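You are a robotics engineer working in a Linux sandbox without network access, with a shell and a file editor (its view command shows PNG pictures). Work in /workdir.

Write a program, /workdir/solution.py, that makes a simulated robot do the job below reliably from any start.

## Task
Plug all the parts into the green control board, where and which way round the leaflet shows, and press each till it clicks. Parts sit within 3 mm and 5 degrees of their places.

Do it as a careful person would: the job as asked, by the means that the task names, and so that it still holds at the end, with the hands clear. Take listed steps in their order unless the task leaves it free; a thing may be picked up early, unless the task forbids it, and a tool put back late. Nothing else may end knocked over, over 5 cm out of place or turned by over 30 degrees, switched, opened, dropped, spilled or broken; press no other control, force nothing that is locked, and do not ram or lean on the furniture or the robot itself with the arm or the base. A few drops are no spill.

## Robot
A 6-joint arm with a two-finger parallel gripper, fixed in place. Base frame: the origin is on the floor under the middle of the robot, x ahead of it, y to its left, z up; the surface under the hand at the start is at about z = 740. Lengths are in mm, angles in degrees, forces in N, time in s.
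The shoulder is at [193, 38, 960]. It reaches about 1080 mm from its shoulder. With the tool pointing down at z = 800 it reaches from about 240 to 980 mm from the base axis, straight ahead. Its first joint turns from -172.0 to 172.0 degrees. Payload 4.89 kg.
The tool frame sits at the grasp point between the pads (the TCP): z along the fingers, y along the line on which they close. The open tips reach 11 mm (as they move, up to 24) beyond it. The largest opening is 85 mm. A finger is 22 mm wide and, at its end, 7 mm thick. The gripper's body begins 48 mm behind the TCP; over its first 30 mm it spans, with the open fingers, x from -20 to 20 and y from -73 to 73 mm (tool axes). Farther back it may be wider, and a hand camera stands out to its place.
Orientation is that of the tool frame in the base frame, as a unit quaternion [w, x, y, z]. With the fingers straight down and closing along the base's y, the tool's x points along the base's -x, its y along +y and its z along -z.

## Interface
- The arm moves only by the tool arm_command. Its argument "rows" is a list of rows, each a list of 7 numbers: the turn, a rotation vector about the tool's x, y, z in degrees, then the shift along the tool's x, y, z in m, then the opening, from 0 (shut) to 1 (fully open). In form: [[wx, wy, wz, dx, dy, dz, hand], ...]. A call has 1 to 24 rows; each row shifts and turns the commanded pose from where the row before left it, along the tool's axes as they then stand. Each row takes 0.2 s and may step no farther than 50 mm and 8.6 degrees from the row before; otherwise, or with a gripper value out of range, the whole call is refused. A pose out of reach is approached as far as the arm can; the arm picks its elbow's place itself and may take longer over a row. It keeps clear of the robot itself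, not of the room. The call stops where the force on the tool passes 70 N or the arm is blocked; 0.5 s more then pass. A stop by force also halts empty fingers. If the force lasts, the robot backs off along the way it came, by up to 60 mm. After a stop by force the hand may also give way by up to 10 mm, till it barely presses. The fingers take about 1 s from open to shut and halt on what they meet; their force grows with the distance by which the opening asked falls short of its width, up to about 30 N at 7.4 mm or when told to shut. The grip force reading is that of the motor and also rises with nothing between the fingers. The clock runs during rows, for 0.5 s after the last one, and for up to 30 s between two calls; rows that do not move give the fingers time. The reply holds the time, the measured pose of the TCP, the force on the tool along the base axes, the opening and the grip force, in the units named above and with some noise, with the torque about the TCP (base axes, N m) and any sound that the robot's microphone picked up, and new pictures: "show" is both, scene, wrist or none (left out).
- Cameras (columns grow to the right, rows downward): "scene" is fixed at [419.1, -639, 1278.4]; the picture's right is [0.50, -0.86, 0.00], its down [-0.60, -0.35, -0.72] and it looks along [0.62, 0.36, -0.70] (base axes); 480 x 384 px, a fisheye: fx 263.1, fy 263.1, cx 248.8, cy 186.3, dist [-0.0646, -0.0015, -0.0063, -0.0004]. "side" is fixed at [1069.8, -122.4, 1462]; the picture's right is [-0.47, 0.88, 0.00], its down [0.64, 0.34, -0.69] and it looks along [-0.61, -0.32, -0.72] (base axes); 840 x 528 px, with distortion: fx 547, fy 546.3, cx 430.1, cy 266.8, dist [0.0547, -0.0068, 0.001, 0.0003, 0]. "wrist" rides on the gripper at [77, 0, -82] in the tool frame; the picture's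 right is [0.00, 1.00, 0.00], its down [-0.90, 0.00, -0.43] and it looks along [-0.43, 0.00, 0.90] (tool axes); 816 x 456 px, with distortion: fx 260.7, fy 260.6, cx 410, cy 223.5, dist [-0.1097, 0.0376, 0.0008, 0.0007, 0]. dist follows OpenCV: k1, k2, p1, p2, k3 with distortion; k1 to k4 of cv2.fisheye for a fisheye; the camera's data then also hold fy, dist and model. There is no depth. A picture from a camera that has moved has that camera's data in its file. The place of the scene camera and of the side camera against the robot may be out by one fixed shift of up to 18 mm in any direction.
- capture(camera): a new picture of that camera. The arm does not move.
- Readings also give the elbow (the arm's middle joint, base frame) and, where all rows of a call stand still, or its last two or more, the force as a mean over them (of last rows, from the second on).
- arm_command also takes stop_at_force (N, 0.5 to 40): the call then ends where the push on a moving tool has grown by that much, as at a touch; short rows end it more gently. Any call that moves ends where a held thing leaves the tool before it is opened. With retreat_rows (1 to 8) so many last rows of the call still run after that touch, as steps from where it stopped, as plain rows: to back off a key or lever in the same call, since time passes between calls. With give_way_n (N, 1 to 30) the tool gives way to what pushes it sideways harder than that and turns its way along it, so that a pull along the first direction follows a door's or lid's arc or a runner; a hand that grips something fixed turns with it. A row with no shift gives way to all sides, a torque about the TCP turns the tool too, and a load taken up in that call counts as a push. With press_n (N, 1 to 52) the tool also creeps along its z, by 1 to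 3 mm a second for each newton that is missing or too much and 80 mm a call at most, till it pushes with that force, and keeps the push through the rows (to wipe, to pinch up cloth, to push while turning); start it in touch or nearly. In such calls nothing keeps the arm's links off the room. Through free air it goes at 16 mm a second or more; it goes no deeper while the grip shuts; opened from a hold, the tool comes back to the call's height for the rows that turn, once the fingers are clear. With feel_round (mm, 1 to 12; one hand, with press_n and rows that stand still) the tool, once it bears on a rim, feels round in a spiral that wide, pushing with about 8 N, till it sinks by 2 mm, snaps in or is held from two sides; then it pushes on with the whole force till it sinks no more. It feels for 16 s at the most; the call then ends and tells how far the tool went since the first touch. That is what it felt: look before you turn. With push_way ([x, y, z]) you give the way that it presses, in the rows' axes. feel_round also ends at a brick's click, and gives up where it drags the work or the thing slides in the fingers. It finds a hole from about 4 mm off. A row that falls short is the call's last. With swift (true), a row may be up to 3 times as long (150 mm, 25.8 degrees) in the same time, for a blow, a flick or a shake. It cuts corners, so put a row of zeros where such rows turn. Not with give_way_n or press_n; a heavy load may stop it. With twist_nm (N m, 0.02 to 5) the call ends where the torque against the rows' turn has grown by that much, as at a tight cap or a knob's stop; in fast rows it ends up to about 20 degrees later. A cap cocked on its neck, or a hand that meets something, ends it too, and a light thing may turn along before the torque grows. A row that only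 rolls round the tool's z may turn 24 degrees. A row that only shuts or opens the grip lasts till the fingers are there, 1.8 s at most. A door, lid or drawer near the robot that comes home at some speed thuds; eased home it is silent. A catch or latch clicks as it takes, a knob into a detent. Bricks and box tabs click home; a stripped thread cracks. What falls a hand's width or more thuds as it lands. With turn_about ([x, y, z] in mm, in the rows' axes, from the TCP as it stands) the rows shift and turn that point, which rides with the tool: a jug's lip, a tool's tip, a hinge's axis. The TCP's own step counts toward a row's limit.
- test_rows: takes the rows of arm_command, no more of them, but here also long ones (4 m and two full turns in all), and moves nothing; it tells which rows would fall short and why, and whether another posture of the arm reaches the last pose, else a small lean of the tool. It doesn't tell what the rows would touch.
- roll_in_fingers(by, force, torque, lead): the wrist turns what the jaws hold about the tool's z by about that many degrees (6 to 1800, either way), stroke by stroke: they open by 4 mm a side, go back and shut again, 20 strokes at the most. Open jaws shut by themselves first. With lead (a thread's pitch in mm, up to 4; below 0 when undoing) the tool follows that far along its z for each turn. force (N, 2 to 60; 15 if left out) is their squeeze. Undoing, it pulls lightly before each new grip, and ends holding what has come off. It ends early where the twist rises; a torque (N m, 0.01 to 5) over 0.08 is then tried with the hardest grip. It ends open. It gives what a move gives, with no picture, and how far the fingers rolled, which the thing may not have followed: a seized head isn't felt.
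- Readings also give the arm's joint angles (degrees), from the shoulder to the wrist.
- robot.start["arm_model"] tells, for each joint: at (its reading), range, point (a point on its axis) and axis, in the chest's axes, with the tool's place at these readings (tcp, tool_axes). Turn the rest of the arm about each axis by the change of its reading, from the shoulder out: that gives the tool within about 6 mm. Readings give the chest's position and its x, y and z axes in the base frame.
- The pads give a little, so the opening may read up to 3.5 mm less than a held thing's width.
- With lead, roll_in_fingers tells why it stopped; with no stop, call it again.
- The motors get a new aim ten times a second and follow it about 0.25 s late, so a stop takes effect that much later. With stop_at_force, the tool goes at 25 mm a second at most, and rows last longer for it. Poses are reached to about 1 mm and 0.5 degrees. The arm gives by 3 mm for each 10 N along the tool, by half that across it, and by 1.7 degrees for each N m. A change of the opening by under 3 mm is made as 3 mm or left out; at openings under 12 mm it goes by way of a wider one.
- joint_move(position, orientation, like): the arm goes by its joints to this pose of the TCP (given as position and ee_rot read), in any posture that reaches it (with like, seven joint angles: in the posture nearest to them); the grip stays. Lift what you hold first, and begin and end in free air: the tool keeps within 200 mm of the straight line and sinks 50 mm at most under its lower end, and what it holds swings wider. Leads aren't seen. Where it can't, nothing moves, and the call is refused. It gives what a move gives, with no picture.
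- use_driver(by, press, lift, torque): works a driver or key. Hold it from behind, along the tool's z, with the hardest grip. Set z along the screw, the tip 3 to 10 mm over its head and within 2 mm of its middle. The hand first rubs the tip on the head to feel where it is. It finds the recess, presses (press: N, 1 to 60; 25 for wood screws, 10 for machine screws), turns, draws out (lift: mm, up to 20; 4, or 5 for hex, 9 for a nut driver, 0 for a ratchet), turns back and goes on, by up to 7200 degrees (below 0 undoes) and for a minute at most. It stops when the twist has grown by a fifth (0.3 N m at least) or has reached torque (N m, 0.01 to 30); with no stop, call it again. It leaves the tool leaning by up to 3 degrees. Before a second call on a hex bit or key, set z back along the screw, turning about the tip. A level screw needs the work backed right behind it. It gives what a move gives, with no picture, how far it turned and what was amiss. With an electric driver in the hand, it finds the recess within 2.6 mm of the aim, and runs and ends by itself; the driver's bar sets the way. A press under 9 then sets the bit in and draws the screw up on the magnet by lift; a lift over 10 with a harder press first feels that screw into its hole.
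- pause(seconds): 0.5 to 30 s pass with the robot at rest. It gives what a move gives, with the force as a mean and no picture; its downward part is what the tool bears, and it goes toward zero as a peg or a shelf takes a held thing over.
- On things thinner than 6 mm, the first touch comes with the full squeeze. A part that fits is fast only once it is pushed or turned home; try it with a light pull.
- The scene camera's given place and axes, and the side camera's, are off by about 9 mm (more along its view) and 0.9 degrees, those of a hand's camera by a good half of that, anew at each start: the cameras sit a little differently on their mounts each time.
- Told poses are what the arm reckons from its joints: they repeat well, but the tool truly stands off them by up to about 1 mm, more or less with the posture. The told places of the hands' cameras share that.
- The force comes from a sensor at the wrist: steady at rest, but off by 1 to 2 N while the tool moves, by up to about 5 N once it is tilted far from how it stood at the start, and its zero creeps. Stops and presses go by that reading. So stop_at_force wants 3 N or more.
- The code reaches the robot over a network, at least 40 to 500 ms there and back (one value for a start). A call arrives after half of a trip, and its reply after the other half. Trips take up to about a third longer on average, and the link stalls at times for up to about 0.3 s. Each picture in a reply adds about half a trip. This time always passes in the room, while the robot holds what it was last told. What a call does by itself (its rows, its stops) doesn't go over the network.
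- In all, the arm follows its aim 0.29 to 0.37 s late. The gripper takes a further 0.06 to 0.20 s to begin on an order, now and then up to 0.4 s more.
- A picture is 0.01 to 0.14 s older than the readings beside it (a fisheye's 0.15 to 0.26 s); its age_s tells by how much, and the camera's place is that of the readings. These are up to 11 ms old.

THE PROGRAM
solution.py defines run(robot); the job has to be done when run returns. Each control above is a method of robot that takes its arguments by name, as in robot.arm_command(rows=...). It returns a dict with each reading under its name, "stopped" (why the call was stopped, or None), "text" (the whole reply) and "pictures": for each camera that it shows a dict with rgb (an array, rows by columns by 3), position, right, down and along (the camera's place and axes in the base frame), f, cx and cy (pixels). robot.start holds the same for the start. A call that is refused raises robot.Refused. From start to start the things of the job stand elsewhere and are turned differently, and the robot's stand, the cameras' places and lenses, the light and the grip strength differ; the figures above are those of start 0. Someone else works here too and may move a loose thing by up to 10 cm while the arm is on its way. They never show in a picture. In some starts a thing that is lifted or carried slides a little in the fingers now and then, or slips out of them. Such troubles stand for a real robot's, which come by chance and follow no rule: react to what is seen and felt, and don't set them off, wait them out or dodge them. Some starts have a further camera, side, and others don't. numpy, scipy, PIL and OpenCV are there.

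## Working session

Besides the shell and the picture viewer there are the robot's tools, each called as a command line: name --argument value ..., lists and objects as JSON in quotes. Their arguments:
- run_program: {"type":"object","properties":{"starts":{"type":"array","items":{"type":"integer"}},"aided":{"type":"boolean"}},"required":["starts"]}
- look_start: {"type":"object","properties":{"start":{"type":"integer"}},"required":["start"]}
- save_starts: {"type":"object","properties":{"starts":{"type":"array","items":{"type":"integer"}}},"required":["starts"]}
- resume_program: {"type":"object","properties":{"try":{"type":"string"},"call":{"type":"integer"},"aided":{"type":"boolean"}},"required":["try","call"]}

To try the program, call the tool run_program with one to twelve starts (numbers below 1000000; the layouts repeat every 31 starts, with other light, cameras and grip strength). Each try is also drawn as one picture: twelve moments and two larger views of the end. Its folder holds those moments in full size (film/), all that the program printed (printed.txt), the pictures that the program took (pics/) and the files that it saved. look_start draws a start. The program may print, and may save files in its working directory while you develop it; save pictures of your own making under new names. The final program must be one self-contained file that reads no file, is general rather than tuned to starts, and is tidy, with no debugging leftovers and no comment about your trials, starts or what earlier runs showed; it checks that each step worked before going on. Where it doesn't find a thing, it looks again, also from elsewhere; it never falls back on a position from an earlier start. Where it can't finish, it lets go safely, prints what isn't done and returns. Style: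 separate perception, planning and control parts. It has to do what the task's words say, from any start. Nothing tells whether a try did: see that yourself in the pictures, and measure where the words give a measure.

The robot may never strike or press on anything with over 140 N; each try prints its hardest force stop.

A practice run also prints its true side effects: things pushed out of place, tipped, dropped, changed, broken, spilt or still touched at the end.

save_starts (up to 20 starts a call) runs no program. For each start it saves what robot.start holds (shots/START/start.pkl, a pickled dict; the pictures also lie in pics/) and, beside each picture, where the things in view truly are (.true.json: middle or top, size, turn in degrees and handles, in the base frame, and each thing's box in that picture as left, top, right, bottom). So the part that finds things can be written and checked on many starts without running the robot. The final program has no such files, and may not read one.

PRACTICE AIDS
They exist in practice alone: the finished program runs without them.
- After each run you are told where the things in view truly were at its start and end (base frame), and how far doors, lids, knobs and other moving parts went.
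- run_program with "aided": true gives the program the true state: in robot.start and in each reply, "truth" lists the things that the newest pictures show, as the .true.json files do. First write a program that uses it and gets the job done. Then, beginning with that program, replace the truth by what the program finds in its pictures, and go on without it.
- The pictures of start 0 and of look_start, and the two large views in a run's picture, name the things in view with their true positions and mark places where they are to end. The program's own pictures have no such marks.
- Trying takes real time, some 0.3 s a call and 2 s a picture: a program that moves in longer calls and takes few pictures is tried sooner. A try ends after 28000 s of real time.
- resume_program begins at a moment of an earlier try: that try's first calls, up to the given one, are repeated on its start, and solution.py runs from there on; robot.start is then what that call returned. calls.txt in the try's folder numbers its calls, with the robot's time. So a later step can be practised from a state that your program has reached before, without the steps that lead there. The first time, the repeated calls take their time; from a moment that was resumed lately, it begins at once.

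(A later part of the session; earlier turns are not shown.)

```bash
cd /workdir && cat src/0_head.py src/a_geometry.py src/b_models.py
```

```text
"""Plug the thirteen parts into the control board, in the order and the way round of the leaflet.

The parts of this file build on each other from top to bottom:

  Geometry    poses, convex solids and the camera's lens
  Models      the parts, the board, the holder, the leaflet and the hand, as solids
  Perception  finds those models in pictures of the wrist camera, and calibrates that camera
  Planning    arm kinematics, grasps, regrasps, viewpoints and paths
  Control     moves the arm, and carries out the job with a check after every step

Lengths are in mm and angles in degrees. A pose is a 4 x 4 matrix.
"""

from collections import Counter
from dataclasses import dataclass, field, replace
from functools import cache, cached_property
from itertools import product

import cv2
import numpy as np
from numpy.linalg import norm
from scipy.spatial import ConvexHull
from scipy.spatial.transform import Rotation


# ======================================================================================
# Geometry: poses, convex solids, the camera
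# ======================================================================================

UP = np.array([0.0, 0.0, 1.0])


def pose(rotation, position=(0, 0, 0)):
    out = np.eye(4)
    out[:3, :3], out[:3, 3] = rotation, position
    return out


def shift(x=0.0, y=0.0, z=0.0):
    return pose(np.eye(3), (x, y, z))


def turn(axis, degrees):
    """A turn about "x", "y" or "z"; a stack of poses for an array of angles."""
    i, j = {"x": (1, 2), "y": (2, 0), "z": (0, 1)}[axis]
    angles = np.radians(degrees)
    out = np.tile(np.eye(4), (*np.shape(angles), 1, 1))
    out[..., i, i] = out[..., j, j] = np.cos(angles)
    out[..., j, i], out[..., i, j] = np.sin(angles), -np.sin(angles)
    return out


def turned_about(point, rotation):
    return shift(*point) @ rotation @ shift(*-np.asarray(point))


def twist(vector):
    """Pose from a rotation vector (degrees) followed by a shift (mm)."""
    return pose(cv2.Rodrigues(np.radians(np.asarray(vector[:3], float)))[0], vector[3:6])


def untwist(transform):
    angles = Rotation.from_matrix(transform[:3, :3]).as_rotvec()
    return np.r_[np.degrees(angles), transform[:3, 3]]


def inverse(transform):
    rotation = transform[:3, :3].T
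    return pose(rotation, -rotation @ transform[:3, 3])


def apply(transform, points):
    return np.asarray(points, float) @ transform[:3, :3].T + transform[:3, 3]


def spread(transforms, points):
    """The points as each of several poses places them."""
    return points @ transforms[:, :3, :3].transpose(0, 2, 1) + transforms[:, None, :3, 3]


def blend(start, end, share):
    """The pose that lies this share of the straight way from start to end."""
    return start @ twist(untwist(inverse(start) @ end) * share)


def gap(first, second):
    """Distance (mm) and angle (degrees) between two poses."""
    step = untwist(inverse(first) @ second)
    return norm(step[3:]), norm(step[:3])


def unit(vectors):
    vectors = np.asarray(vectors, float)
    return vectors / np.maximum(norm(vectors, axis=-1, keepdims=True), 1e-9)


def heading(vector):
    return float(np.degrees(np.arctan2(vector[1], vector[0])))


def angle_between(first, second):
    return np.degrees(np.arccos(np.clip((unit(first) * unit(second)).sum(-1), -1, 1)))


def solve_robustly(residuals, start, rounds=8, scale=2.0, exact=0):
    """Gauss-Newton on whitened residuals; but for the last exact ones, outliers count less."""
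    values = np.array(start, float)
    for _ in range(rounds):
        error = residuals(values)
        jacobian = np.array([(residuals(values + 1e-3 * axis) - error) / 1e-3
                             for axis in np.eye(len(values))])
        weights = 1 / np.sqrt(1 + (error / scale) ** 2)
        weights[len(weights) - exact:] = 1
        weighted = jacobian * weights
        step = np.linalg.solve(weighted @ jacobian.T + 1e-6 * np.eye(len(values)), -weighted @ error)
        values += step
        if np.abs(step).max() < 2e-3:
            break
    return values


class Solid:
    """A convex solid of one colour, spanned between two polygons with as many corners."""

    def __init__(self, lower, upper, colour):
        self.lower, self.upper = np.array(lower, float), np.array(upper, float)
        self.colour = colour
        self.corners = np.vstack([self.lower, self.upper])

    def moved(self, transform):
        return Solid(apply(transform, self.lower), apply(transform, self.upper), self.colour)

    def planes(self):
        lower, upper = self.lower, self.upper
        caps = [np.cross(ring[1] - ring[0], ring[2] - ring[1]) for ring in (lower, upper)]
        normals = unit(np.vstack([np.cross(np.roll(lower, -1, 0) - lower, upper - lower), *caps]))
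        anchors = np.vstack([lower, lower[:1], upper[:1]])
        normals *= np.sign(((anchors - self.corners.mean(0)) * normals).sum(1))[:, None]
        return np.c_[normals, (normals * anchors).sum(1)]

    def edges(self):
        starts = np.vstack([self.lower, self.upper, self.lower])
        ends = np.vstack([np.roll(self.lower, -1, 0), np.roll(self.upper, -1, 0), self.upper])
        return starts, ends


def box(length, width, z0, z1, colour, x=0.0, y=0.0, taper=0.0):
    """An upright box; its lower face is drawn in by taper on every side (the upper if negative)."""
    signs = np.array([(-1, -1), (1, -1), (1, 1), (-1, 1)])
    rings = [np.c_[signs * (length / 2 - inset, width / 2 - inset) + (x, y), np.full(4, z)]
             for z, inset in ((z0, max(taper, 0)), (z1, max(-taper, 0)))]
    return Solid(*rings, colour)


def cylinder(diameter, z0, z1, colour, x=0.0, y=0.0, taper=0.0):
    sides = 20 if diameter > 8 else 10
    angles = (np.arange(sides) + 0.5) * 2 * np.pi / sides
    circle = np.c_[np.cos(angles), np.sin(angles)] * (1 + (np.pi / sides) ** 2 / 3)
    rings = [np.c_[circle * (diameter / 2 - inset) + (x, y), np.full(sides, z)]
             for z, inset in ((z0, max(taper, 0)), (z1, max(-taper, 0)))]
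    return Solid(*rings, colour)


class Shape:
    """A union of convex solids that can be ray-cast and measured against."""

    def __init__(self, solids, spacing=1.3):
        self.solids, self.spacing = list(solids), spacing
        planes = [solid.planes() for solid in self.solids]
        self.planes = np.vstack(planes).astype(np.float32)
        self.firsts = np.cumsum([0] + [len(p) for p in planes[:-1]])
        self.colours = np.array([COLOURS.index(solid.colour) for solid in self.solids])
        self.corners = np.vstack([solid.corners for solid in self.solids])
        self.low, self.high = self.corners.min(0), self.corners.max(0)
        self.middle = (self.low + self.high) / 2
        self.radius = norm(self.corners - self.middle, axis=1).max()

    @cached_property
    def edge_samples(self):
        """Points along all edges, and the edges' directions there."""
        points, tangents = [], []
        for solid in self.solids:
            for start, end in zip(*solid.edges()):
                count = int(round(norm(end - start) / self.spacing))
                shares = (np.arange(count) + 0.5) / max(count, 1)
                points.append(start + shares[:, None] * (end - start))
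                tangents.append(np.tile(unit(end - start), (count, 1)))
        return np.vstack(points), np.vstack(tangents)

    def cast(self, origin, rays):
        """Distance to the first hit of each unit ray (inf if none), and the solid that it hits."""
        slope = self.planes[:, :3] @ np.asarray(rays, np.float32).T
        slope[slope == 0] = 1e-9
        reach = (self.planes[:, 3] - self.planes[:, :3] @ np.float32(origin))[:, None] / slope
        enter = np.maximum.reduceat(np.where(slope < 0, reach, -np.inf), self.firsts)
        leave = np.minimum.reduceat(np.where(slope > 0, reach, np.inf), self.firsts)
        enter[(enter > leave) | (enter < 0)] = np.inf
        return enter.min(0), enter.argmin(0)

    def distance(self, points):
        """A lower bound of each point's distance from the shape; negative inside."""
        heights = self.planes[:, :3] @ np.asarray(points, np.float32).T - self.planes[:, 3:]
        return np.maximum.reduceat(heights, self.firsts).min(0)


class Lens:
    """Projection of a pinhole camera with OpenCV distortion, or of a fisheye."""

    def __init__(self, picture):
        self.focal = np.array([picture["f"], picture.get("fy", picture["f"])], float)
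        self.centre = np.array([picture["cx"], picture["cy"]], float)
        self.dist = np.array(picture.get("dist", np.zeros(5)), float)
        self.fisheye = picture.get("model") == "fisheye"
        self.size = np.array(picture["rgb"].shape[1::-1])

    def _distort(self, flat):
        r2 = (flat ** 2).sum(-1, keepdims=True)
        if self.fisheye:
            radius = np.sqrt(r2) + 1e-9
            angle = np.arctan(radius)
            return flat / radius * angle * np.polyval(np.r_[self.dist[3::-1], 1], angle ** 2)
        k1, k2, p1, p2, k3 = np.r_[self.dist, 0][:5]
        skew = 2 * (flat * (p2, p1)).sum(-1, keepdims=True)
        return flat * (1 + r2 * (k1 + r2 * (k2 + r2 * k3)) + skew) + r2 * (p2, p1)

    def project(self, points):
        """Pixels of points in camera axes; those behind or far aside land outside the picture."""
        flat = points[..., :2] / np.maximum(points[..., 2:], 1e-3)
        wide = (flat ** 2).sum(-1, keepdims=True) > (30 if self.fisheye else 4.5)
        return np.where(wide, -1e3, self._distort(np.clip(flat, -6, 6)) * self.focal + self.centre)

    def rays(self, pixels):
        target = (np.asarray(pixels, float) - self.centre) / self.focal
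        flat = target.copy()
        for _ in range(12):
            flat += 0.8 * (target - self._distort(flat))
        return unit(np.concatenate([flat, np.ones_like(flat[..., :1])], -1))


# ======================================================================================
# Models: what the things of the job look like, and where the leaflet puts them
# ======================================================================================

PALETTE = {  # under a light in which the bench top reads (120, 120, 120)
    "table": (120, 120, 120), "wood": (138, 102, 68), "pcb": (24, 68, 37),
    "black": (35, 34, 35), "white": (176, 173, 167), "silver": (130, 126, 125),
    "orange": (180, 80, 30), "red": (168, 34, 32), "green": (52, 120, 58),
    "teal": (36, 108, 114), "yellow": (162, 135, 28), "gold": (120, 86, 22),
    "blue": (22, 40, 84), "purple": (70, 35, 82)}
COLOURS = list(PALETTE)

BENCH_HEIGHT = 740.0     # a first guess; it is measured along with the board
BOARD_HEIGHT = 18.0      # of the circuit board's top over the bench
RIM_HEIGHT = 7.6         # of the highest sockets over the circuit board
WORK_RADIUS = 430.0      # loose parts are looked for this far round the board


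@dataclass(eq=False)
class Kind:
    """A kind of part. Its frame has the board's axes when seated, and the origin at its foot."""

    name: str
    solids: list
    seats: list               # origins in the board's frame
    mark: tuple               # colours of which at least one shows from any side
    symmetry: int = 1         # so many turns about z look and fit the same
    entry: float = 7.0        # it first meets its socket this far above its seat
    pockets: tuple = ()       # origins in the holder's frame
    dotted_end: int = 0       # of a round part: 1 if its top has a dot or hole, -1 if its bottom has

    @cached_property
    def shape(self):
        return Shape(self.solids)

    @cached_property
    def twins(self):
        return [turn("z", 360 * step / self.symmetry) for step in range(self.symmetry)]

    @cached_property
    def mass_centre(self):
        volumes = [ConvexHull(solid.corners).volume for solid in self.solids]
        return np.average([solid.corners.mean(0) for solid in self.solids], 0, volumes)

    def tipping(self, rest, rocking=0.15):
        """The tilt that tips it out of a rest, if corners up to rocking over the floor catch it."""
        corners, centre = apply(rest, self.shape.corners), apply(rest, self.mass_centre)
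        footprint = ConvexHull((corners - centre)[corners[:, 2] < rocking, :2], qhull_options="QJ")
        return np.degrees(np.arctan2(-footprint.equations[:, 2].max(), centre[2]))

    @cached_property
    def rests(self):
        """The poses in which it can lie on the plane z = 0, the steadiest first."""
        faces = [shift(z=-offset) @ pose(Rotation.align_vectors([-UP], [down])[0].as_matrix())
                 @ shift(*-self.mass_centre)
                 for *down, offset in ConvexHull(self.shape.corners - self.mass_centre).equations]
        rests = []
        for face in sorted(faces, key=self.tipping, reverse=True):
            alike = np.array([face @ twin for twin in self.twins])
            if self.tipping(face) > 4 and all((alike[:, 2, :3] @ other[2, :3] < 0.99).all() for other in rests):
                rests.append(alike[alike[:, 2, 1].argmax()])
        return rests

    @cached_property
    def steady_rests(self):
        """Those on a square face in which it can be set down, each with the tilt that tips it."""
        rests = [(rest, self.tipping(rest, 0.8)) for rest in self.rests if np.abs(rest[2, :3]).max() > 0.995]
        return [(rest, tipping) for rest, tipping in rests if tipping > 8.5]


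def module(length, width, colour, rail, rail_y):
    """A small circuit board on two rails; the back one is the shorter, which keys it."""
    return [box(length, width, 8.5, 10.1, colour), box(rail, 1.8, 0, 8.5, "black", y=-rail_y),
            box(rail - 5, 1.8, 0, 8.5, "black", y=rail_y)]


def eye(x):
    return cylinder(16, -5.4, 7, "silver").moved(shift(x, 0, 18.5) @ turn("x", 90))


KINDS = [  # in the order of the leaflet's steps
    Kind("processor module", [
        *module(45.7, 19.7, "blue", 42.4, 8.2), box(9.7, 8.7, 10.1, 15.2, "silver", x=-19.7),
        *[box(37.8, 2.4, 10.1, 18.3, "black", y=y) for y in (-8.6, 8.6)],
        cylinder(3, 10.1, 12.3, "white", x=15),
        box(7.9, 7.9, 10.1, 11.1, "black").moved(shift(3) @ turn("z", 45))],
        seats=[(-14, 0, 0)], mark=("blue", "black")),
    Kind("motor driver", [
        *module(23.7, 17.8, "purple", 20.4, 7.2), box(13.9, 17, 10.1, 21, "silver", x=-4),
        cylinder(6.3, 10.1, 16.8, "yellow", x=7.9)],
        seats=[(40, 0, 0), (78, 0, 0)], mark=("purple",)),
    Kind("radio module", [
        *module(29.7, 17.8, "black", 26.4, 7.2), cylinder(5.9, 10.1, 25.6, "gold", x=-10),
        *[box(21.8, 2.2, 10.1, 18, "black", y=y) for y in (-7.8, 7.8)],
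        box(13.8, 11.7, 10.1, 12.8, "silver", x=5.1)],
        seats=[(-74, 0, 0)], mark=("black",)),
    Kind("relay", [box(18.8, 15.2, 6.6, 22.3, "orange"), box(17, 13, 0, 6.6, "black")],
         seats=[(42, 48, 0), (78, 48, 0)], mark=("orange",), symmetry=2),
    Kind("terminal block", [
        box(20.6, 12.7, 8.2, 19.7, "green"), box(20, 7.1, 0, 8.2, "green"),
        *[solid for x in (-7.5, -2.5, 2.5, 7.5) for solid in (
            cylinder(2.9, 19.7, 19.75, "silver", x), box(2.7, 12.8, 11.8, 14.5, "pcb", x))]],
        seats=[(-76, 48, 0), (-36, 48, 0)], mark=("green",), symmetry=2, entry=8.5,
        pockets=((-75, 0, 5), (-25, 0, 5))),
    Kind("blade fuse", [
        box(18.8, 4.7, 7, 19.7, "red"), *[box(5.3, 0.8, 0, 7, "silver", x) for x in (-4.65, 4.65)]],
        seats=[(3, 48, 0)], mark=("red",), symmetry=2, pockets=((20, 0, 5),)),
    Kind("display module", [
        *module(39.6, 29.6, "pcb", 36.4, 13.2), box(39.5, 21.6, 10.1, 18.5, "white", y=-4),
        box(34, 17, 18.5, 18.6, "black", y=-4), box(39.6, 2.4, 10.1, 18.3, "black", y=13.6)],
        seats=[(-28, -44, 0)], mark=("black",)),
    Kind("buzzer", [
        cylinder(18.8, 6, 16.8, "black"), cylinder(13, 0, 6, "black"),
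        cylinder(3, 16.8, 16.9, "gold")],
        seats=[(-78, -46, 0)], mark=("black",), symmetry=20, dotted_end=1),
    Kind("distance sensor", [
        box(45, 1.5, 8.5, 28.6, "teal", y=6.1), box(12, 5.4, 0, 12, "white", y=1.5),
        eye(-13), eye(13)],
        seats=[(70, -46, 0)], mark=("teal",), entry=8.5, pockets=((78, -1.5, 5),)),
    Kind("speed knob", [
        cylinder(19.3, 0, 15.7, "yellow"), cylinder(19.3, 15.7, 16.9, "yellow", taper=-1.2),
        cylinder(6.4, -0.05, 0, "black")],
        seats=[(22, -46, 8)], mark=("yellow",), symmetry=20, entry=13.0, dotted_end=-1)]

BOARD = Shape([
    box(200, 140, -1.6, 0, "pcb"), box(220, 160, -BOARD_HEIGHT, -11, "silver"),
    *[box(24.2, 11.2, 0, 7.6, "green", x, 48) for x in (-76, -36)],
    *[box(21, 17.1, 0, 6, "black", x, 48) for x in (42, 78)],
    *[box(length - 2.5 * (1 + side), 5.8, 0, 6, "black", x, y + side * rail_y)
      for x, y, length, rail_y in ((-74, 0, 30.3, 7.2), (-14, 0, 46.3, 8.2), (40, 0, 24.3, 7.2),
                                   (78, 0, 24.3, 7.2), (-28, -44, 40.3, 13.2))
      for side in (-1, 1)],
    box(21.2, 7.7, 0, 6.6, "black", 3, 48), box(16.3, 9.5, 0, 7.6, "white", 70, -44.5),
    cylinder(17, 0, 5.5, "black", -78, -46), box(12, 12, 0, 7, "pcb", 22, -46),
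    cylinder(6, 7, 19.5, "silver", 22, -46),
    *[cylinder(5.5, 0, 2, "silver", x, y) for x in (-95, 95) for y in (-65, 65)]], spacing=4)

LABELS = [  # the white print on the board: text and middle
    ("MOTOR", -75.70, 32.52), ("MOTOR", -35.90, 32.52), ("FUSE", 3.00, 32.48),
    ("RELAY", 41.78, 32.39), ("RELAY", 77.55, 32.39), ("RADIO", -73.79, -15.22),
    ("CPU", -14.10, -15.24), ("DRIVER", 39.69, -15.13), ("DRIVER", 77.45, -15.14),
    ("BUZZER", -77.72, -60.70), ("SPEED", 21.74, -62.33), ("RANGE", 69.41, -58.78)]

HOLDER = Shape([box(219, 39.5, 0, 5, "white")] + [
    solid for x, length, width, top in ((-75, 21, 8, 10.6), (-25, 21, 8, 10.6),
                                        (20, 20.7, 7.1, 15.8), (78, 14.2, 8.2, 11.2))
    for solid in (box(length + 6, width + 6, 5, top, "white", x),
                  box(length, width, top, top + 0.05, "table", x))], spacing=2.5)
POCKET_ENTRY = 11.0      # a part first meets the holder this far above its place there

# The leaflet's frame: the middle of its lower edge, with y pointing away from the board.
LEAFLET_WIDTH, LEAFLET_TOP = 420.0, 270.0
LEAFLET = [box(LEAFLET_WIDTH + 30, 300, 0, 10 * step + 10, "white", y=146 + 5 * step)
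           for step in range(int(LEAFLET_TOP / 10))]
NEIGHBOURS = [  # room left for whatever stands beside and behind it, and for the wall
    *[box(500, 400, 0, 70, "table", x, -200) for x in (-650, 650)],
    *[box(600, 400, 0, LEAFLET_TOP, "table", x, 230) for x in (-620, 620)],
    box(1900, 400, 0, 2000, "table", y=480)]

CAMERA = shift(76.8, 0, -81.7) @ turn("y", -25.5) @ turn("z", 90)  # in the frame of the tool
FULL_OPENING = 85.0
PAD_WIDTH, PAD_LENGTH = 22.0, 37.5


def fingertip(opening):
    """How far the tips reach beyond the TCP: the fingers swing on an arc."""
    return np.sqrt(57.5 ** 2 - (np.asarray(opening) / 2 - 5.7) ** 2) - 33.2


def lowest_tip(tool, opening):
    """The height of the lowest corner of the fingers' pads."""
    pad = finger(opening)[0].corners
    return apply(tool, np.vstack([pad, pad * (1, -1, 1)]))[:, 2].min()


def finger(opening):
    """The finger on the side of the tool's +y, with its links."""
    def link(start, end, width, thickness):
        across = unit(np.subtract(end, start))[::-1] * (1, -1) * thickness / 2
        ring = np.array([start - across, start + across, end + across, end - across])
        return Solid(*[np.c_[np.full(4, x), ring] for x in (-width / 2, width / 2)], "black")

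    y, z = opening / 2, fingertip(opening)
    return [box(PAD_WIDTH, 6.6, z - PAD_LENGTH, z, "black", y=y + 3.3),
            link((y + 10, z - 7), (y + 10, z - 40), 14, 8),
            link((y + 7, z - 46), (y + 31, z - 51), 27, 13),
            link((13.2, -77.5), (y + 7.5, z - 44.5), 39, 12),
            link((y + 25.5, z - 51), (0.17 * y + 55, -63 - 0.56 * y), 27, 12)]


PALM = [box(40, 75, -100, -50, "black"), cylinder(76, -150, -92, "black"),
        box(16, 40, -130, -85, "black", x=-43)]
CAMERA_BODY = box(28, 28, -28, 2, "black").moved(CAMERA)


@dataclass(eq=False)
class Part:
    """A part as it is believed to lie, and the views that showed it there."""

    kind: Kind
    pose: np.ndarray
    views: list = field(default_factory=list)
    verdict: object = None

    @property
    def middle(self):
        return apply(self.pose, self.kind.shape.middle)


@dataclass
class Scene:
    """All that is known of the workplace. Poses are in the robot's base frame."""

    board: np.ndarray = None
    home: np.ndarray = None                         # where the board's middle was at first
    leaflet: np.ndarray = None
    holder: np.ndarray = None
    loose: list = field(default_factory=list)
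    seated: list = field(default_factory=list)      # (kind, seat)
    tried: list = field(default_factory=list)       # grasps that haven't got the part in yet
    edges: list = field(default_factory=list)       # of the bench: (normal, offset, overhang)
    clutter: np.ndarray = None                      # points over leads and other low things
    bench_points: np.ndarray = None                 # a grid over what is surely bench

    @property
    def bench(self):
        """A frame on the bench top, under the board."""
        return self.board @ shift(z=-BOARD_HEIGHT)

    @property
    def unfitted(self):
        """The kinds of which a socket is still empty."""
        return [kind for kind in KINDS if self.free_seats(kind)]

    def lacking(self, wanted):
        """The kinds in this list of which fewer loose parts are known than it holds."""
        return list(Counter(wanted) - Counter(part.kind for part in self.loose))

    def free_seats(self, kind):
        return [seat for seat in kind.seats if (kind, seat) not in self.seated]

    def seat_under(self, kind, at):
        """The free seat in whose socket a part at this pose stands the right way round, if any."""
        for seat, twin in product(self.free_seats(kind), kind.twins):
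            miss = untwist(inverse(self.board @ shift(*seat)) @ at @ twin)
            if norm(miss[:3]) < 12 and norm(miss[3:5]) < 2.2 and -3 < miss[5] < kind.entry - 2.5:
                return seat
        return None

    def sockets(self, kind):
        """The poses in which a part of this kind is home in a free socket."""
        return [self.board @ shift(*seat) for seat in self.free_seats(kind)]

    def pockets(self, kind):
        """The poses in which a part of this kind can stand in the holder."""
        return [self.holder @ shift(x, side * y, z) @ turn("z", 90 - 90 * side)
                for (x, y, z), side in product(kind.pockets, (1, -1)) if self.holder is not None]

    def is_pocketed(self, kind, at):
        return any(np.less(gap(at, pocket), (3.5, 12)).all() for pocket in self.pockets(kind))

    def is_over_board(self, point):
        return (np.abs(apply(inverse(self.board), point)[:2]) < BOARD.high[:2]).all()

    def things(self, without=None):
        """(shape, pose) of the board, the holder and the parts."""
        things = [(BOARD, self.board)]
        things += [(kind.shape, self.board @ shift(*seat)) for kind, seat in self.seated]
        things += [(part.kind.shape, part.pose) for part in self.loose if part is not without]
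        return things + ([] if self.holder is None else [(HOLDER, self.holder)])

    def obstacles(self, without=None):
        solids = [solid.moved(at) for shape, at in self.things(without) for solid in shape.solids]
        if self.leaflet is not None:
            solids += [solid.moved(self.leaflet) for solid in LEAFLET + NEIGHBOURS]
        return solids

    def is_open(self, points):
        """Which points lie over the bench, and neither under the leaflet nor among its neighbours."""
        local = apply(inverse(self.leaflet), points)
        x, y = np.abs(local[..., 0]), local[..., 1]
        is_open = (x < 440) & (y < np.where(x < LEAFLET_WIDTH / 2 + 20, 0, 60))
        for normal, offset, overhang in self.edges:
            is_open &= points @ normal < offset + overhang
        return is_open
```

```bash
cd /workdir && sed -n 1,430p src/c_perception.py
```

```text
# ======================================================================================
# Perception: colours and outlines of the models, matched against pictures
# ======================================================================================

MISMATCH = 5.0           # the most that one pixel of the wrong colour can cost
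SHADES = {"table": (0.4, 0.2), "wood": (0.4, 0.25), "black": (1.4, 0.3), "silver": (0.8, 0.35),
          "white": (0.45, 0.2)}  # spread of the log of the brightness, downward and upward
GROUND = [COLOURS.index("table"), COLOURS.index("wood")]


@cache
def colour_table():
    """How unlikely each colour of the palette is to look like this, in any shade and glare."""
    levels = ((np.arange(64, dtype=np.float32) + 0.5) / 4) ** 2
    seen = np.stack(np.meshgrid(levels, levels, levels, indexing="ij"), -1)
    level = seen.mean(-1)
    tint = seen - level[..., None]
    table = np.empty((*level.shape, len(COLOURS)), np.float32)
    for index, (name, colour) in enumerate(PALETTE.items()):
        own_level, own_tint = np.mean(colour), np.subtract(colour, np.mean(colour))
        shade = level / own_level
        if norm(own_tint) > 12:
            shade = np.clip(tint @ own_tint / (own_tint @ own_tint), 0.02, shade)
        elif name == "black":
            shade = np.minimum(shade, 1.1)
        darker, lighter = SHADES.get(name, (0.65, 0.22))
        misfit = norm(tint - shade[..., None] * own_tint, axis=-1) / (2.0 + 0.03 * level)
        table[..., index] = (misfit ** 2 / 2 + (level - shade * own_level) / 18
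                             + (np.log(shade) / np.where(shade < 1, darker, lighter)) ** 2 / 2)
    return np.minimum(table, MISMATCH)


def colour_costs(colours):
    cells = (np.sqrt(colours.clip(0, 255)) * 4).astype(int)
    return colour_table()[cells[..., 0], cells[..., 1], cells[..., 2]]


class Camera:
    """What is learnt of a camera: how it truly sits on its mount, and its colour balance."""

    def __init__(self):
        self.correction = np.eye(4)
        self.gain = np.array([0.85, 0.95, 0.88])

    def view(self, picture, opening=None, scene=None):
        view = View(self, picture, opening)
        if scene is not None and scene.board is not None:
            self._balance(view, scene)
        burnt = (view.rgb.max(-1) > 248) & (view.rgb.min(-1) > 205)
        view.rgb *= np.float32(self.gain)
        view.rgb[burnt] = view.rgb[burnt].max(-1, keepdims=True)
        return view

    def _balance(self, view, scene):
        """Set the gains so that the bench round the board looks as in the palette."""
        points = np.array(list(product(range(-300, 301, 6), range(-300, 301, 6), [0])))
        points = apply(scene.bench, points[(np.abs(points) > (125, 95, 0)).any(1)])
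        if scene.leaflet is not None:
            points = points[apply(inverse(scene.leaflet), points)[:, 1] < -10]
        colours, seen = view.sample(points[None])
        balanced = colours[seen] * self.gain
        grey = colours[seen][np.ptp(balanced, axis=1) < 0.22 * balanced.mean(1)]
        if len(grey) > 150:
            level = grey.mean(1)
            usual = np.abs(level / np.percentile(level, 62) - 1) < 0.07
            self.gain = np.divide(PALETTE["table"], np.median(grey[usual], 0))


class View:
    """One picture with its camera's pose; for the wrist camera, with the hand masked out."""

    def __init__(self, camera, picture, opening):
        self.camera, self.lens = camera, Lens(picture)
        self.rgb = picture["rgb"].astype(np.float32)
        left, _, right = np.linalg.svd(np.array([picture[k] for k in ("right", "down", "along")]).T)
        self.told = pose(left @ right, picture["position"])
        self.free = np.zeros(self.rgb.shape[:2], np.uint8)
        self.free[2:-2, 2:-2] = 1
        if opening is not None:
            fingers = finger(opening)
            for solid in [*fingers, *[s.moved(turn("z", 180)) for s in fingers], *PALM[:1]]:
                pixels = self.pixels(apply(self.tool, Shape([solid], 4).edge_samples[0]))
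                pixels = pixels[pixels[:, 0] > -1e3]
                if len(pixels):
                    cv2.fillConvexPoly(self.free, cv2.convexHull(np.int32(pixels + 0.5)), 0)
            self.free = cv2.erode(self.free, np.ones((3, 3), np.uint8))

    @property
    def pose(self):
        return self.told @ self.camera.correction

    @property
    def tool(self):
        return self.told @ inverse(CAMERA)

    @property
    def origin(self):
        return self.pose[:3, 3]

    def pixels(self, points):
        return self.lens.project(apply(inverse(self.pose), points))

    def read(self, pixels):
        """Colours at a grid of pixels, and which of them show the room and not the hand."""
        columns, rows = np.float32(pixels[..., 0]), np.float32(pixels[..., 1])
        return (cv2.remap(self.rgb, columns, rows, cv2.INTER_CUBIC).clip(0),
                cv2.remap(self.free, columns, rows, cv2.INTER_NEAREST) > 0)

    def sample(self, points):
        return self.read(self.pixels(points))

    def flat(self, frame, half_size, cell):
        """The picture laid onto the frame's plane z = 0: rows run along its y, columns along x."""
        x, y = np.meshgrid(*[np.arange(-round(half / cell), round(half / cell) + 1) * cell
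                             for half in np.broadcast_to(half_size, 2)])
        return self.sample(apply(frame, np.stack([x, y, 0 * x], -1)))

    def shows(self, point, radius):
        """The share of a level ring round the point that is in view."""
        angles = np.linspace(0, 2 * np.pi, 12, endpoint=False)
        return self.sample((point + radius * np.c_[np.cos(angles), np.sin(angles), 0 * angles])[None])[1].mean()

    def resolution(self, point):
        return self.lens.focal[0] / norm(point - self.origin)


def first_hits(things, origin, points):
    """For the rays through the points: the distance to the nearest thing, and its colour."""
    rays = unit(points - origin)
    depths, colours = np.full(len(rays), np.inf), np.full(len(rays), GROUND[0])
    for shape, at in things:
        centre = apply(at, shape.middle) - origin
        near = np.flatnonzero(norm(np.cross(rays, centre), axis=1) < shape.radius)
        if len(near):
            depth, solid = shape.cast(apply(inverse(at), origin), rays[near] @ at[:3, :3])
            closer = depth < depths[near]
            depths[near[closer]], colours[near[closer]] = depth[closer], shape.colours[solid[closer]]
    return depths, colours


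def hidden(points, view, things, depth):
    """Which points lie more than depth behind one of the things."""
    return first_hits(things, view.origin, points)[0] < norm(points - view.origin, axis=1) - depth


# ---- flat things: the board, the leaflet and the holder ----

def mosaic(views, frame, half_size, cell, feature):
    """The mean over the views of a feature of the colours on a plane; 0 where none shows it."""
    total, count = 0.0, 1e-6
    for view in views:
        colours, seen = view.flat(frame, half_size, cell)
        total, count = total + feature(colours) * seen[..., None], count + seen[..., None]
    return np.float32(total / count)


def match_flat(image, template, cell, yaws, x_range, y_range):
    """The best score of a template on a mosaic, and its pose there, turned about the middle."""
    middle = (np.array(image.shape[1::-1]) - 1) / 2
    half = (np.array(template.shape[1::-1]) - 1) / 2
    low = np.array([x_range[0], y_range[0]]) / cell - half
    size = np.int32(np.array([x_range[1], y_range[1]]) / cell + half - low + 1)
    best = (-np.inf, None)
    for yaw in yaws:
        rotation = turn("z", yaw)[:2, :2]
        turned = cv2.warpAffine(image, np.c_[rotation, middle + rotation @ low], size,
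                                flags=cv2.INTER_LINEAR | cv2.WARP_INVERSE_MAP)
        _, score, _, where = cv2.minMaxLoc(cv2.matchTemplate(turned, template, cv2.TM_CCORR))
        if score > best[0]:
            best = (score, turn("z", yaw) @ shift(*(low + half + where) * cell))
    return best


def top_view(shape, half_size, cell):
    """The colour of the shape at each cell, seen from above; the bench's where it isn't."""
    x, y = np.meshgrid(*[np.arange(-round(h / cell), round(h / cell) + 1) * cell for h in half_size])
    _, colours = first_hits([(shape, np.eye(4))], np.array([0, 0, 5e3]), np.c_[x.flat, y.flat, 0 * x.ravel()])
    return colours.reshape(x.shape)


def share(mask):
    return np.float32(mask / mask.sum())


def brightness(colours):
    """Log of the brightness of grey things, as against the bench; 0 for coloured ones."""
    level = colours.mean(-1, keepdims=True) + 1
    grey = np.ptp(colours, axis=-1, keepdims=True) < 0.22 * level
    return np.log(level / PALETTE["table"][0]).clip(-0.5, 0.45) * grey


def find_boards(views, centre, reach):
    """(score, pose) of what looks like the board within reach of a point, best first."""
    def green_and_dark(colours):
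        red, green, blue = np.moveaxis(colours + 8, -1, 0)
        greenness = np.clip((green / np.maximum(red, 0.9 * blue) - 1.12) / 0.25, 0, 1)
        return np.stack([greenness, -np.log(green / 70).clip(-0.9, 0.2)], -1)

    cell = 3.0
    frame = shift(*centre[:2], BENCH_HEIGHT + BOARD_HEIGHT)
    image = mosaic(views, frame, reach + 200, cell, green_and_dark)
    colours = top_view(BOARD, (135, 105), cell)
    print_, sockets = (colours == COLOURS.index(name) for name in ("pcb", "black"))
    round_it = np.isin(colours, [GROUND[0], COLOURS.index("silver")])
    template = np.dstack([share(print_) - share(round_it), share(sockets) - share(print_)])
    density = cv2.blur(image[..., 0], (45, 45)) - cv2.blur(image[..., 0], (101, 101))
    found = []
    for _ in range(4):
        _, _, _, where = cv2.minMaxLoc(density)
        cv2.circle(density, where, 45, -1.0, -1)
        window = np.dstack([cv2.getRectSubPix(np.ascontiguousarray(layer), (141, 141), where)
                            for layer in np.moveaxis(image, -1, 0)])
        score, at = match_flat(window, template, cell, range(0, 360, 3), (-45, 45), (-45, 45))
        found.append((score, frame @ shift(*(np.array(where) - (len(image) - 1) / 2) * cell) @ at))
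    return sorted(found, key=lambda item: -item[0])


def find_leaflet(views, scene):
    """Score and pose of the leaflet, by its long white lower edge that faces the board."""
    cell = 3.0
    x, y = np.meshgrid(np.arange(-80, 81) * cell, np.arange(-24, 25) * cell)
    across = np.abs(x) < LEAFLET_WIDTH / 2
    template = (share(across & (y > 0) & (y < 14)) - share(across & (y < 0) & (y > -14))
                + 0.5 * share(across & (y > 45)) - 0.5 * share(across & (y < -14) & (y > -40))
                + 0.15 * share(across & (y > 0) & (y < 25)) - 0.15 * share(~across & (y > 0) & (y < 25)))
    image = mosaic(views, scene.bench, 540, cell, brightness)
    score, at = match_flat(image, template, cell, np.arange(0, 360, 1.5), (-150, 150), (90, 300))
    return score, scene.bench @ at


def find_holder(views, scene):
    """Score and pose of the white holder strip, with its x along the leaflet's."""
    cell = 2.0
    frame = scene.leaflet.copy()
    frame[:3, 3] = scene.bench[:3, 3] + (0, 0, 5)
    x, y = np.meshgrid(np.arange(-62, 63) * cell, np.arange(-17, 18) * cell)
    inside = (np.abs(x) < HOLDER.high[0]) & (np.abs(y) < HOLDER.high[1])
    ends = np.abs(x) > HOLDER.high[0] - 14
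    template = (share(inside) - share(~inside)
                + 0.3 * share(inside & ends) - 0.3 * share(~inside & ends & (np.abs(y) < 20)))
    image = mosaic(views, frame, 440, cell, brightness)
    rows, columns = np.mgrid[:len(image), :len(image)] * cell - 440
    points = apply(frame, np.stack([columns, rows, 0 * rows], -1))
    image[apply(inverse(scene.leaflet), points)[..., 1] > -10] = 0
    image[(np.abs(apply(inverse(scene.board), points)[..., :2]) < (112, 82)).all(-1)] = 0
    score, at = match_flat(image, template, cell, np.arange(-90, 90, 1.5), (-240, 240), (-300, 300))
    return score, frame @ at @ shift(z=-5)


def find_bench_edges(views, scene):
    """(normal, offset, overhang) of the lines at which the bench ends.

    Parts may lie up to the overhang beyond one: farther where a wooden table adjoins the bench.
    """
    def surfaces(colours):
        bench, wood = np.moveaxis(colour_costs(colours)[..., GROUND] < 2, -1, 0)
        return np.stack([0.5 - bench, wood], -1)

    cell, reach, band = 5.0, 560, 6
    votes = mosaic(views, scene.bench, reach, cell, surfaces).reshape(-1, 2)
    steps = np.arange(-reach, reach + 1, cell)
    points = apply(scene.bench, [(x, y, 0) for y, x in product(steps, steps)])
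    counted = scene.is_open(points)
    points, votes = points[counted], votes[counted]
    normals = turn("z", np.arange(0, 360, 1.0))[:, :3, 0]
    edges = []
    for _ in range(3):
        rings = np.int32((normals @ (points - scene.bench[:3, 3]).T).clip(0, reach) / cell)
        beyond, area = (np.array([np.bincount(row, weights, len(steps))[::-1].cumsum()[::-1] for row in rings])
                        for weights in (votes[:, 0], np.abs(votes[:, 0])))
        lengths = 2 * cell / band * (beyond - np.maximum(np.roll(beyond, band, 1), np.roll(beyond, -band, 1)))
        lengths[(beyond < 0.3 * area) | (np.abs(np.arange(len(steps)) * cell - 300) > 190)] = 0
        best, ring = np.unravel_index(lengths.argmax(), lengths.shape)
        if lengths.max() < 150:
            break
        outside = rings[best] >= ring
        edges.append((normals[best], normals[best] @ scene.bench[:3, 3] + ring * cell,
                      110.0 if votes[outside, 1].mean() > 0.5 else 15.0))
        points, votes = points[~outside], votes[~outside]
    return edges


# ---- the board's print, which fixes its pose and the camera's mount ----

LETTER_WIDTHS = {"I": 0.278, "M": 0.833, **dict.fromkeys("FLTZ", 0.611),
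                 **dict.fromkeys("EPSVY", 0.667), **dict.fromkeys("ABCDNRU", 0.722),
                 **dict.fromkeys("GO", 0.778)}
PRINT_CELL = 0.25


@cache
def print_template(text):
    """The text in bold capitals, in the cells and the row order of View.flat."""
    em, fine = 7.55, 16
    width, height, stroke = sum(LETTER_WIDTHS[c] for c in text) * em, 0.688 * em, 0.135 * em
    size = np.round((np.array([width, height]) / 2 + 1.5) / PRINT_CELL).astype(int) * 2 + 1
    canvas = np.zeros(size[::-1] * int(fine * PRINT_CELL), np.uint8)
    left = -width / 2
    for letter in text:
        glyph = cv2.putText(np.zeros((400, 400), np.uint8), letter, (50, 300),
                            cv2.FONT_HERSHEY_SIMPLEX, 10, 255)
        dots = np.argwhere(glyph)[:, ::-1]
        dots = (dots - dots.min(0) + 0.5) / (np.ptp(dots, axis=0) + 1)
        advance = LETTER_WIDTHS[letter] * em
        inset = (0.015 if letter in "AVYT" else 0.055) * em + stroke / 2
        dots = dots * (advance - 2 * inset, stroke - height) + (left + inset, (height - stroke) / 2)
        for dot in dots * fine + np.array(canvas.shape[::-1]) / 2 - 0.5:
            cv2.circle(canvas, np.int32(dot * 16), int(stroke * fine * 8), 255, -1, shift=4)
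        left += advance
    return cv2.GaussianBlur(np.float32(cv2.resize(canvas, size, interpolation=cv2.INTER_AREA)), (0, 0), 1)


def read_labels(view, board, reach, things=()):
    """Points of the board's print, in its frame, and the pixels at which the view shows them."""
    points, pixels = [], []
    for text, x, y in LABELS:
        template = print_template(text)
        half = (np.array(template.shape[::-1]) - 1) / 2 * PRINT_CELL
        frame = board @ shift(x, y)
        outline = apply(frame, list(product(np.linspace(1.5 - half[0], half[0] - 1.5, 7), (-2, 2), [0])))
        clear = (view.sample(outline[None])[1] & ~hidden(outline, view, things, 2)).mean()
        if view.resolution(frame[:3, 3]) < 0.9 or clear < 0.3:
            continue
        patch = view.flat(frame, half + reach, PRINT_CELL)[0][..., 0].copy()
        scores = cv2.matchTemplate(patch, template, cv2.TM_CCOEFF_NORMED)
        _, score, _, (column, row) = cv2.minMaxLoc(scores)
        inside = 0 < column < scores.shape[1] - 1 and 0 < row < len(scores) - 1
        if inside and score > (0.68 if clear == 1 else 0.8):
            peak = np.add((column, row), (vertex(*scores[row, column - 1:column + 2]),
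                                          vertex(*scores[row - 1:row + 2, column])))
            points.append((x, y, 0))
            pixels.append(view.pixels(apply(frame, [*(peak * PRINT_CELL - reach), 0])))
    return np.reshape(points, (-1, 3)), np.reshape(pixels, (-1, 2))


def vertex(before, peak, after):
    """Where a parabola through three values, one step apart, has its top."""
    return 0.5 * (before - after) / np.minimum(before + after - 2 * peak, -1e-9)


def register_board(views, board, reach, things, calibrate=False):
    """The board's pose from its print, and how many labels agree.

    To calibrate is to find the board's height and the camera's mount as well.
    """
    camera, height = views[0].camera, board[2, 3]
    for radius in (reach, 2.0):
        sightings = [(view, *read_labels(view, board, radius, things)) for view in views]
        agreeing = sum(len(points) for _, points, _ in sightings)
        if not agreeing:
            break

        def misses(values):
            at, mount = board @ twist([0, 0, *values[:4]]), camera.correction
            if calibrate:
                mount = twist(values[4:])
            return np.vstack([view.lens.project(apply(inverse(view.told @ mount) @ at, points)) - pixels
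                              for view, points, pixels in sightings])

        doubts = [reach / 5, reach, reach] + ([10, 0.7, 0.7, 0.7, 6, 6, 8] if calibrate else [0.7])
        start = np.r_[np.zeros(4), untwist(camera.correction)][:len(doubts)]
        values = solve_robustly(lambda v: np.r_[misses(v).ravel() / 0.3, v / doubts], start, 20,
                                exact=len(doubts))
        agreeing = int((norm(misses(values), axis=1) < 1.5).sum())
        board = board @ twist([0, 0, *values[:4]])
        if calibrate:
            camera.correction, height = twist(values[4:]), board[2, 3]
    return shift(z=height - board[2, 3]) @ board, agreeing


# ---- solid things: poses from colours, then from outlines ----

@dataclass
class Trace:
    """Points on a shape's edges, and what a view shows of those edges."""

    points: np.ndarray       # in the shape's frame
    pixels: np.ndarray       # where the edge was found
    normals: np.ndarray      # of the edge in the picture
    weights: np.ndarray      # how clearly it was found
    contrasts: np.ndarray    # how clearly it should show

    def misses(self, lens, shape_in_camera):
        return ((lens.project(apply(shape_in_camera, self.points)) - self.pixels) * self.normals).sum(1)


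def trace_outline(shape, at, view, reach, things):
    """Look for the shape's visible colour edges up to reach pixels aside of where they should be."""
    origin = apply(inverse(at), view.origin)
    points, tangents = shape.edge_samples
    sights = points - origin
    sides = np.cross(tangents, unit(sights))
    keep = (norm(sides, axis=1) > 0.3) & (shape.cast(origin, unit(sights))[0] > norm(sights, axis=1) - 0.15)
    points, tangents, sides = points[keep], tangents[keep], unit(sides[keep])
    colours = []
    for side in (-0.25, 0.25):
        depth, solid = shape.cast(origin, unit(points + side * sides - origin))
        colours.append(np.where(np.isfinite(depth), shape.colours[solid], -1))
    world = apply(at, points)
    keep = (colours[0] != colours[1]) & ~hidden(world, view, things, 4)
    keep &= view.sample(world[None])[1][0] if len(world) else False
    if not keep.any():
        return Trace(*[np.zeros((0, *size)) for size in ([3], [2], [2], [], [])])
    points, colours = points[keep], np.array(colours)[:, keep]
    pixels = view.pixels(world[keep])
    along = unit(view.pixels(apply(at, points + 0.1 * tangents[keep])) - pixels)
    normals = along[:, ::-1] * (-1, 1)
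    aside = view.pixels(apply(at, points + 0.1 * sides[keep])) - pixels
    normals *= np.sign((aside * normals).sum(1))[:, None]

    steps = np.arange(-reach - 2, reach + 2.1, 0.5)
    lines = pixels[:, None] + steps[:, None] * normals[:, None]
    profile = np.mean([view.read(lines + step * along[:, None])[0] for step in (-0.8, 0, 0.8)], 0)
    slope = norm(profile[:, 2:] - profile[:, :-2], axis=-1)
    slope = (slope[:, 1:-3] + 2 * slope[:, 2:-2] + slope[:, 3:-1]) / 4
    likeness = np.exp(-0.5 * colour_costs(profile))
    rows = np.arange(len(points))
    inner = likeness[rows, :, colours.max(0)]
    before, after = (np.where(colour[:, None] < 0, 1.15 - inner, likeness[rows, :, colour])
                     for colour in colours)
    strength = slope[:, 1:-1] / (slope[:, 1:-1] + 30) * np.sqrt(before[:, 1:-7] * after[:, 7:-1])
    strength *= (slope[:, 1:-1] >= slope[:, 2:]) & (slope[:, 1:-1] > slope[:, :-2])
    strength *= view.read(lines)[1][:, 4:-4]
    best = (strength * np.exp(-(steps[4:-4] / (1.3 * reach)) ** 2)).argmax(1)
    weights = np.clip((strength[rows, best] - 0.05) / 0.22, 0, 1)
    offsets = steps[4 + best] + 0.5 * vertex(*(slope[rows, best + k] for k in range(3))).clip(-1, 1)
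    shades = np.array(list(PALETTE.values()))[np.maximum(colours, GROUND[0])]
    contrasts = np.clip(norm(shades[0] - shades[1], axis=1) / 110, 0.25, 1) ** 2
```

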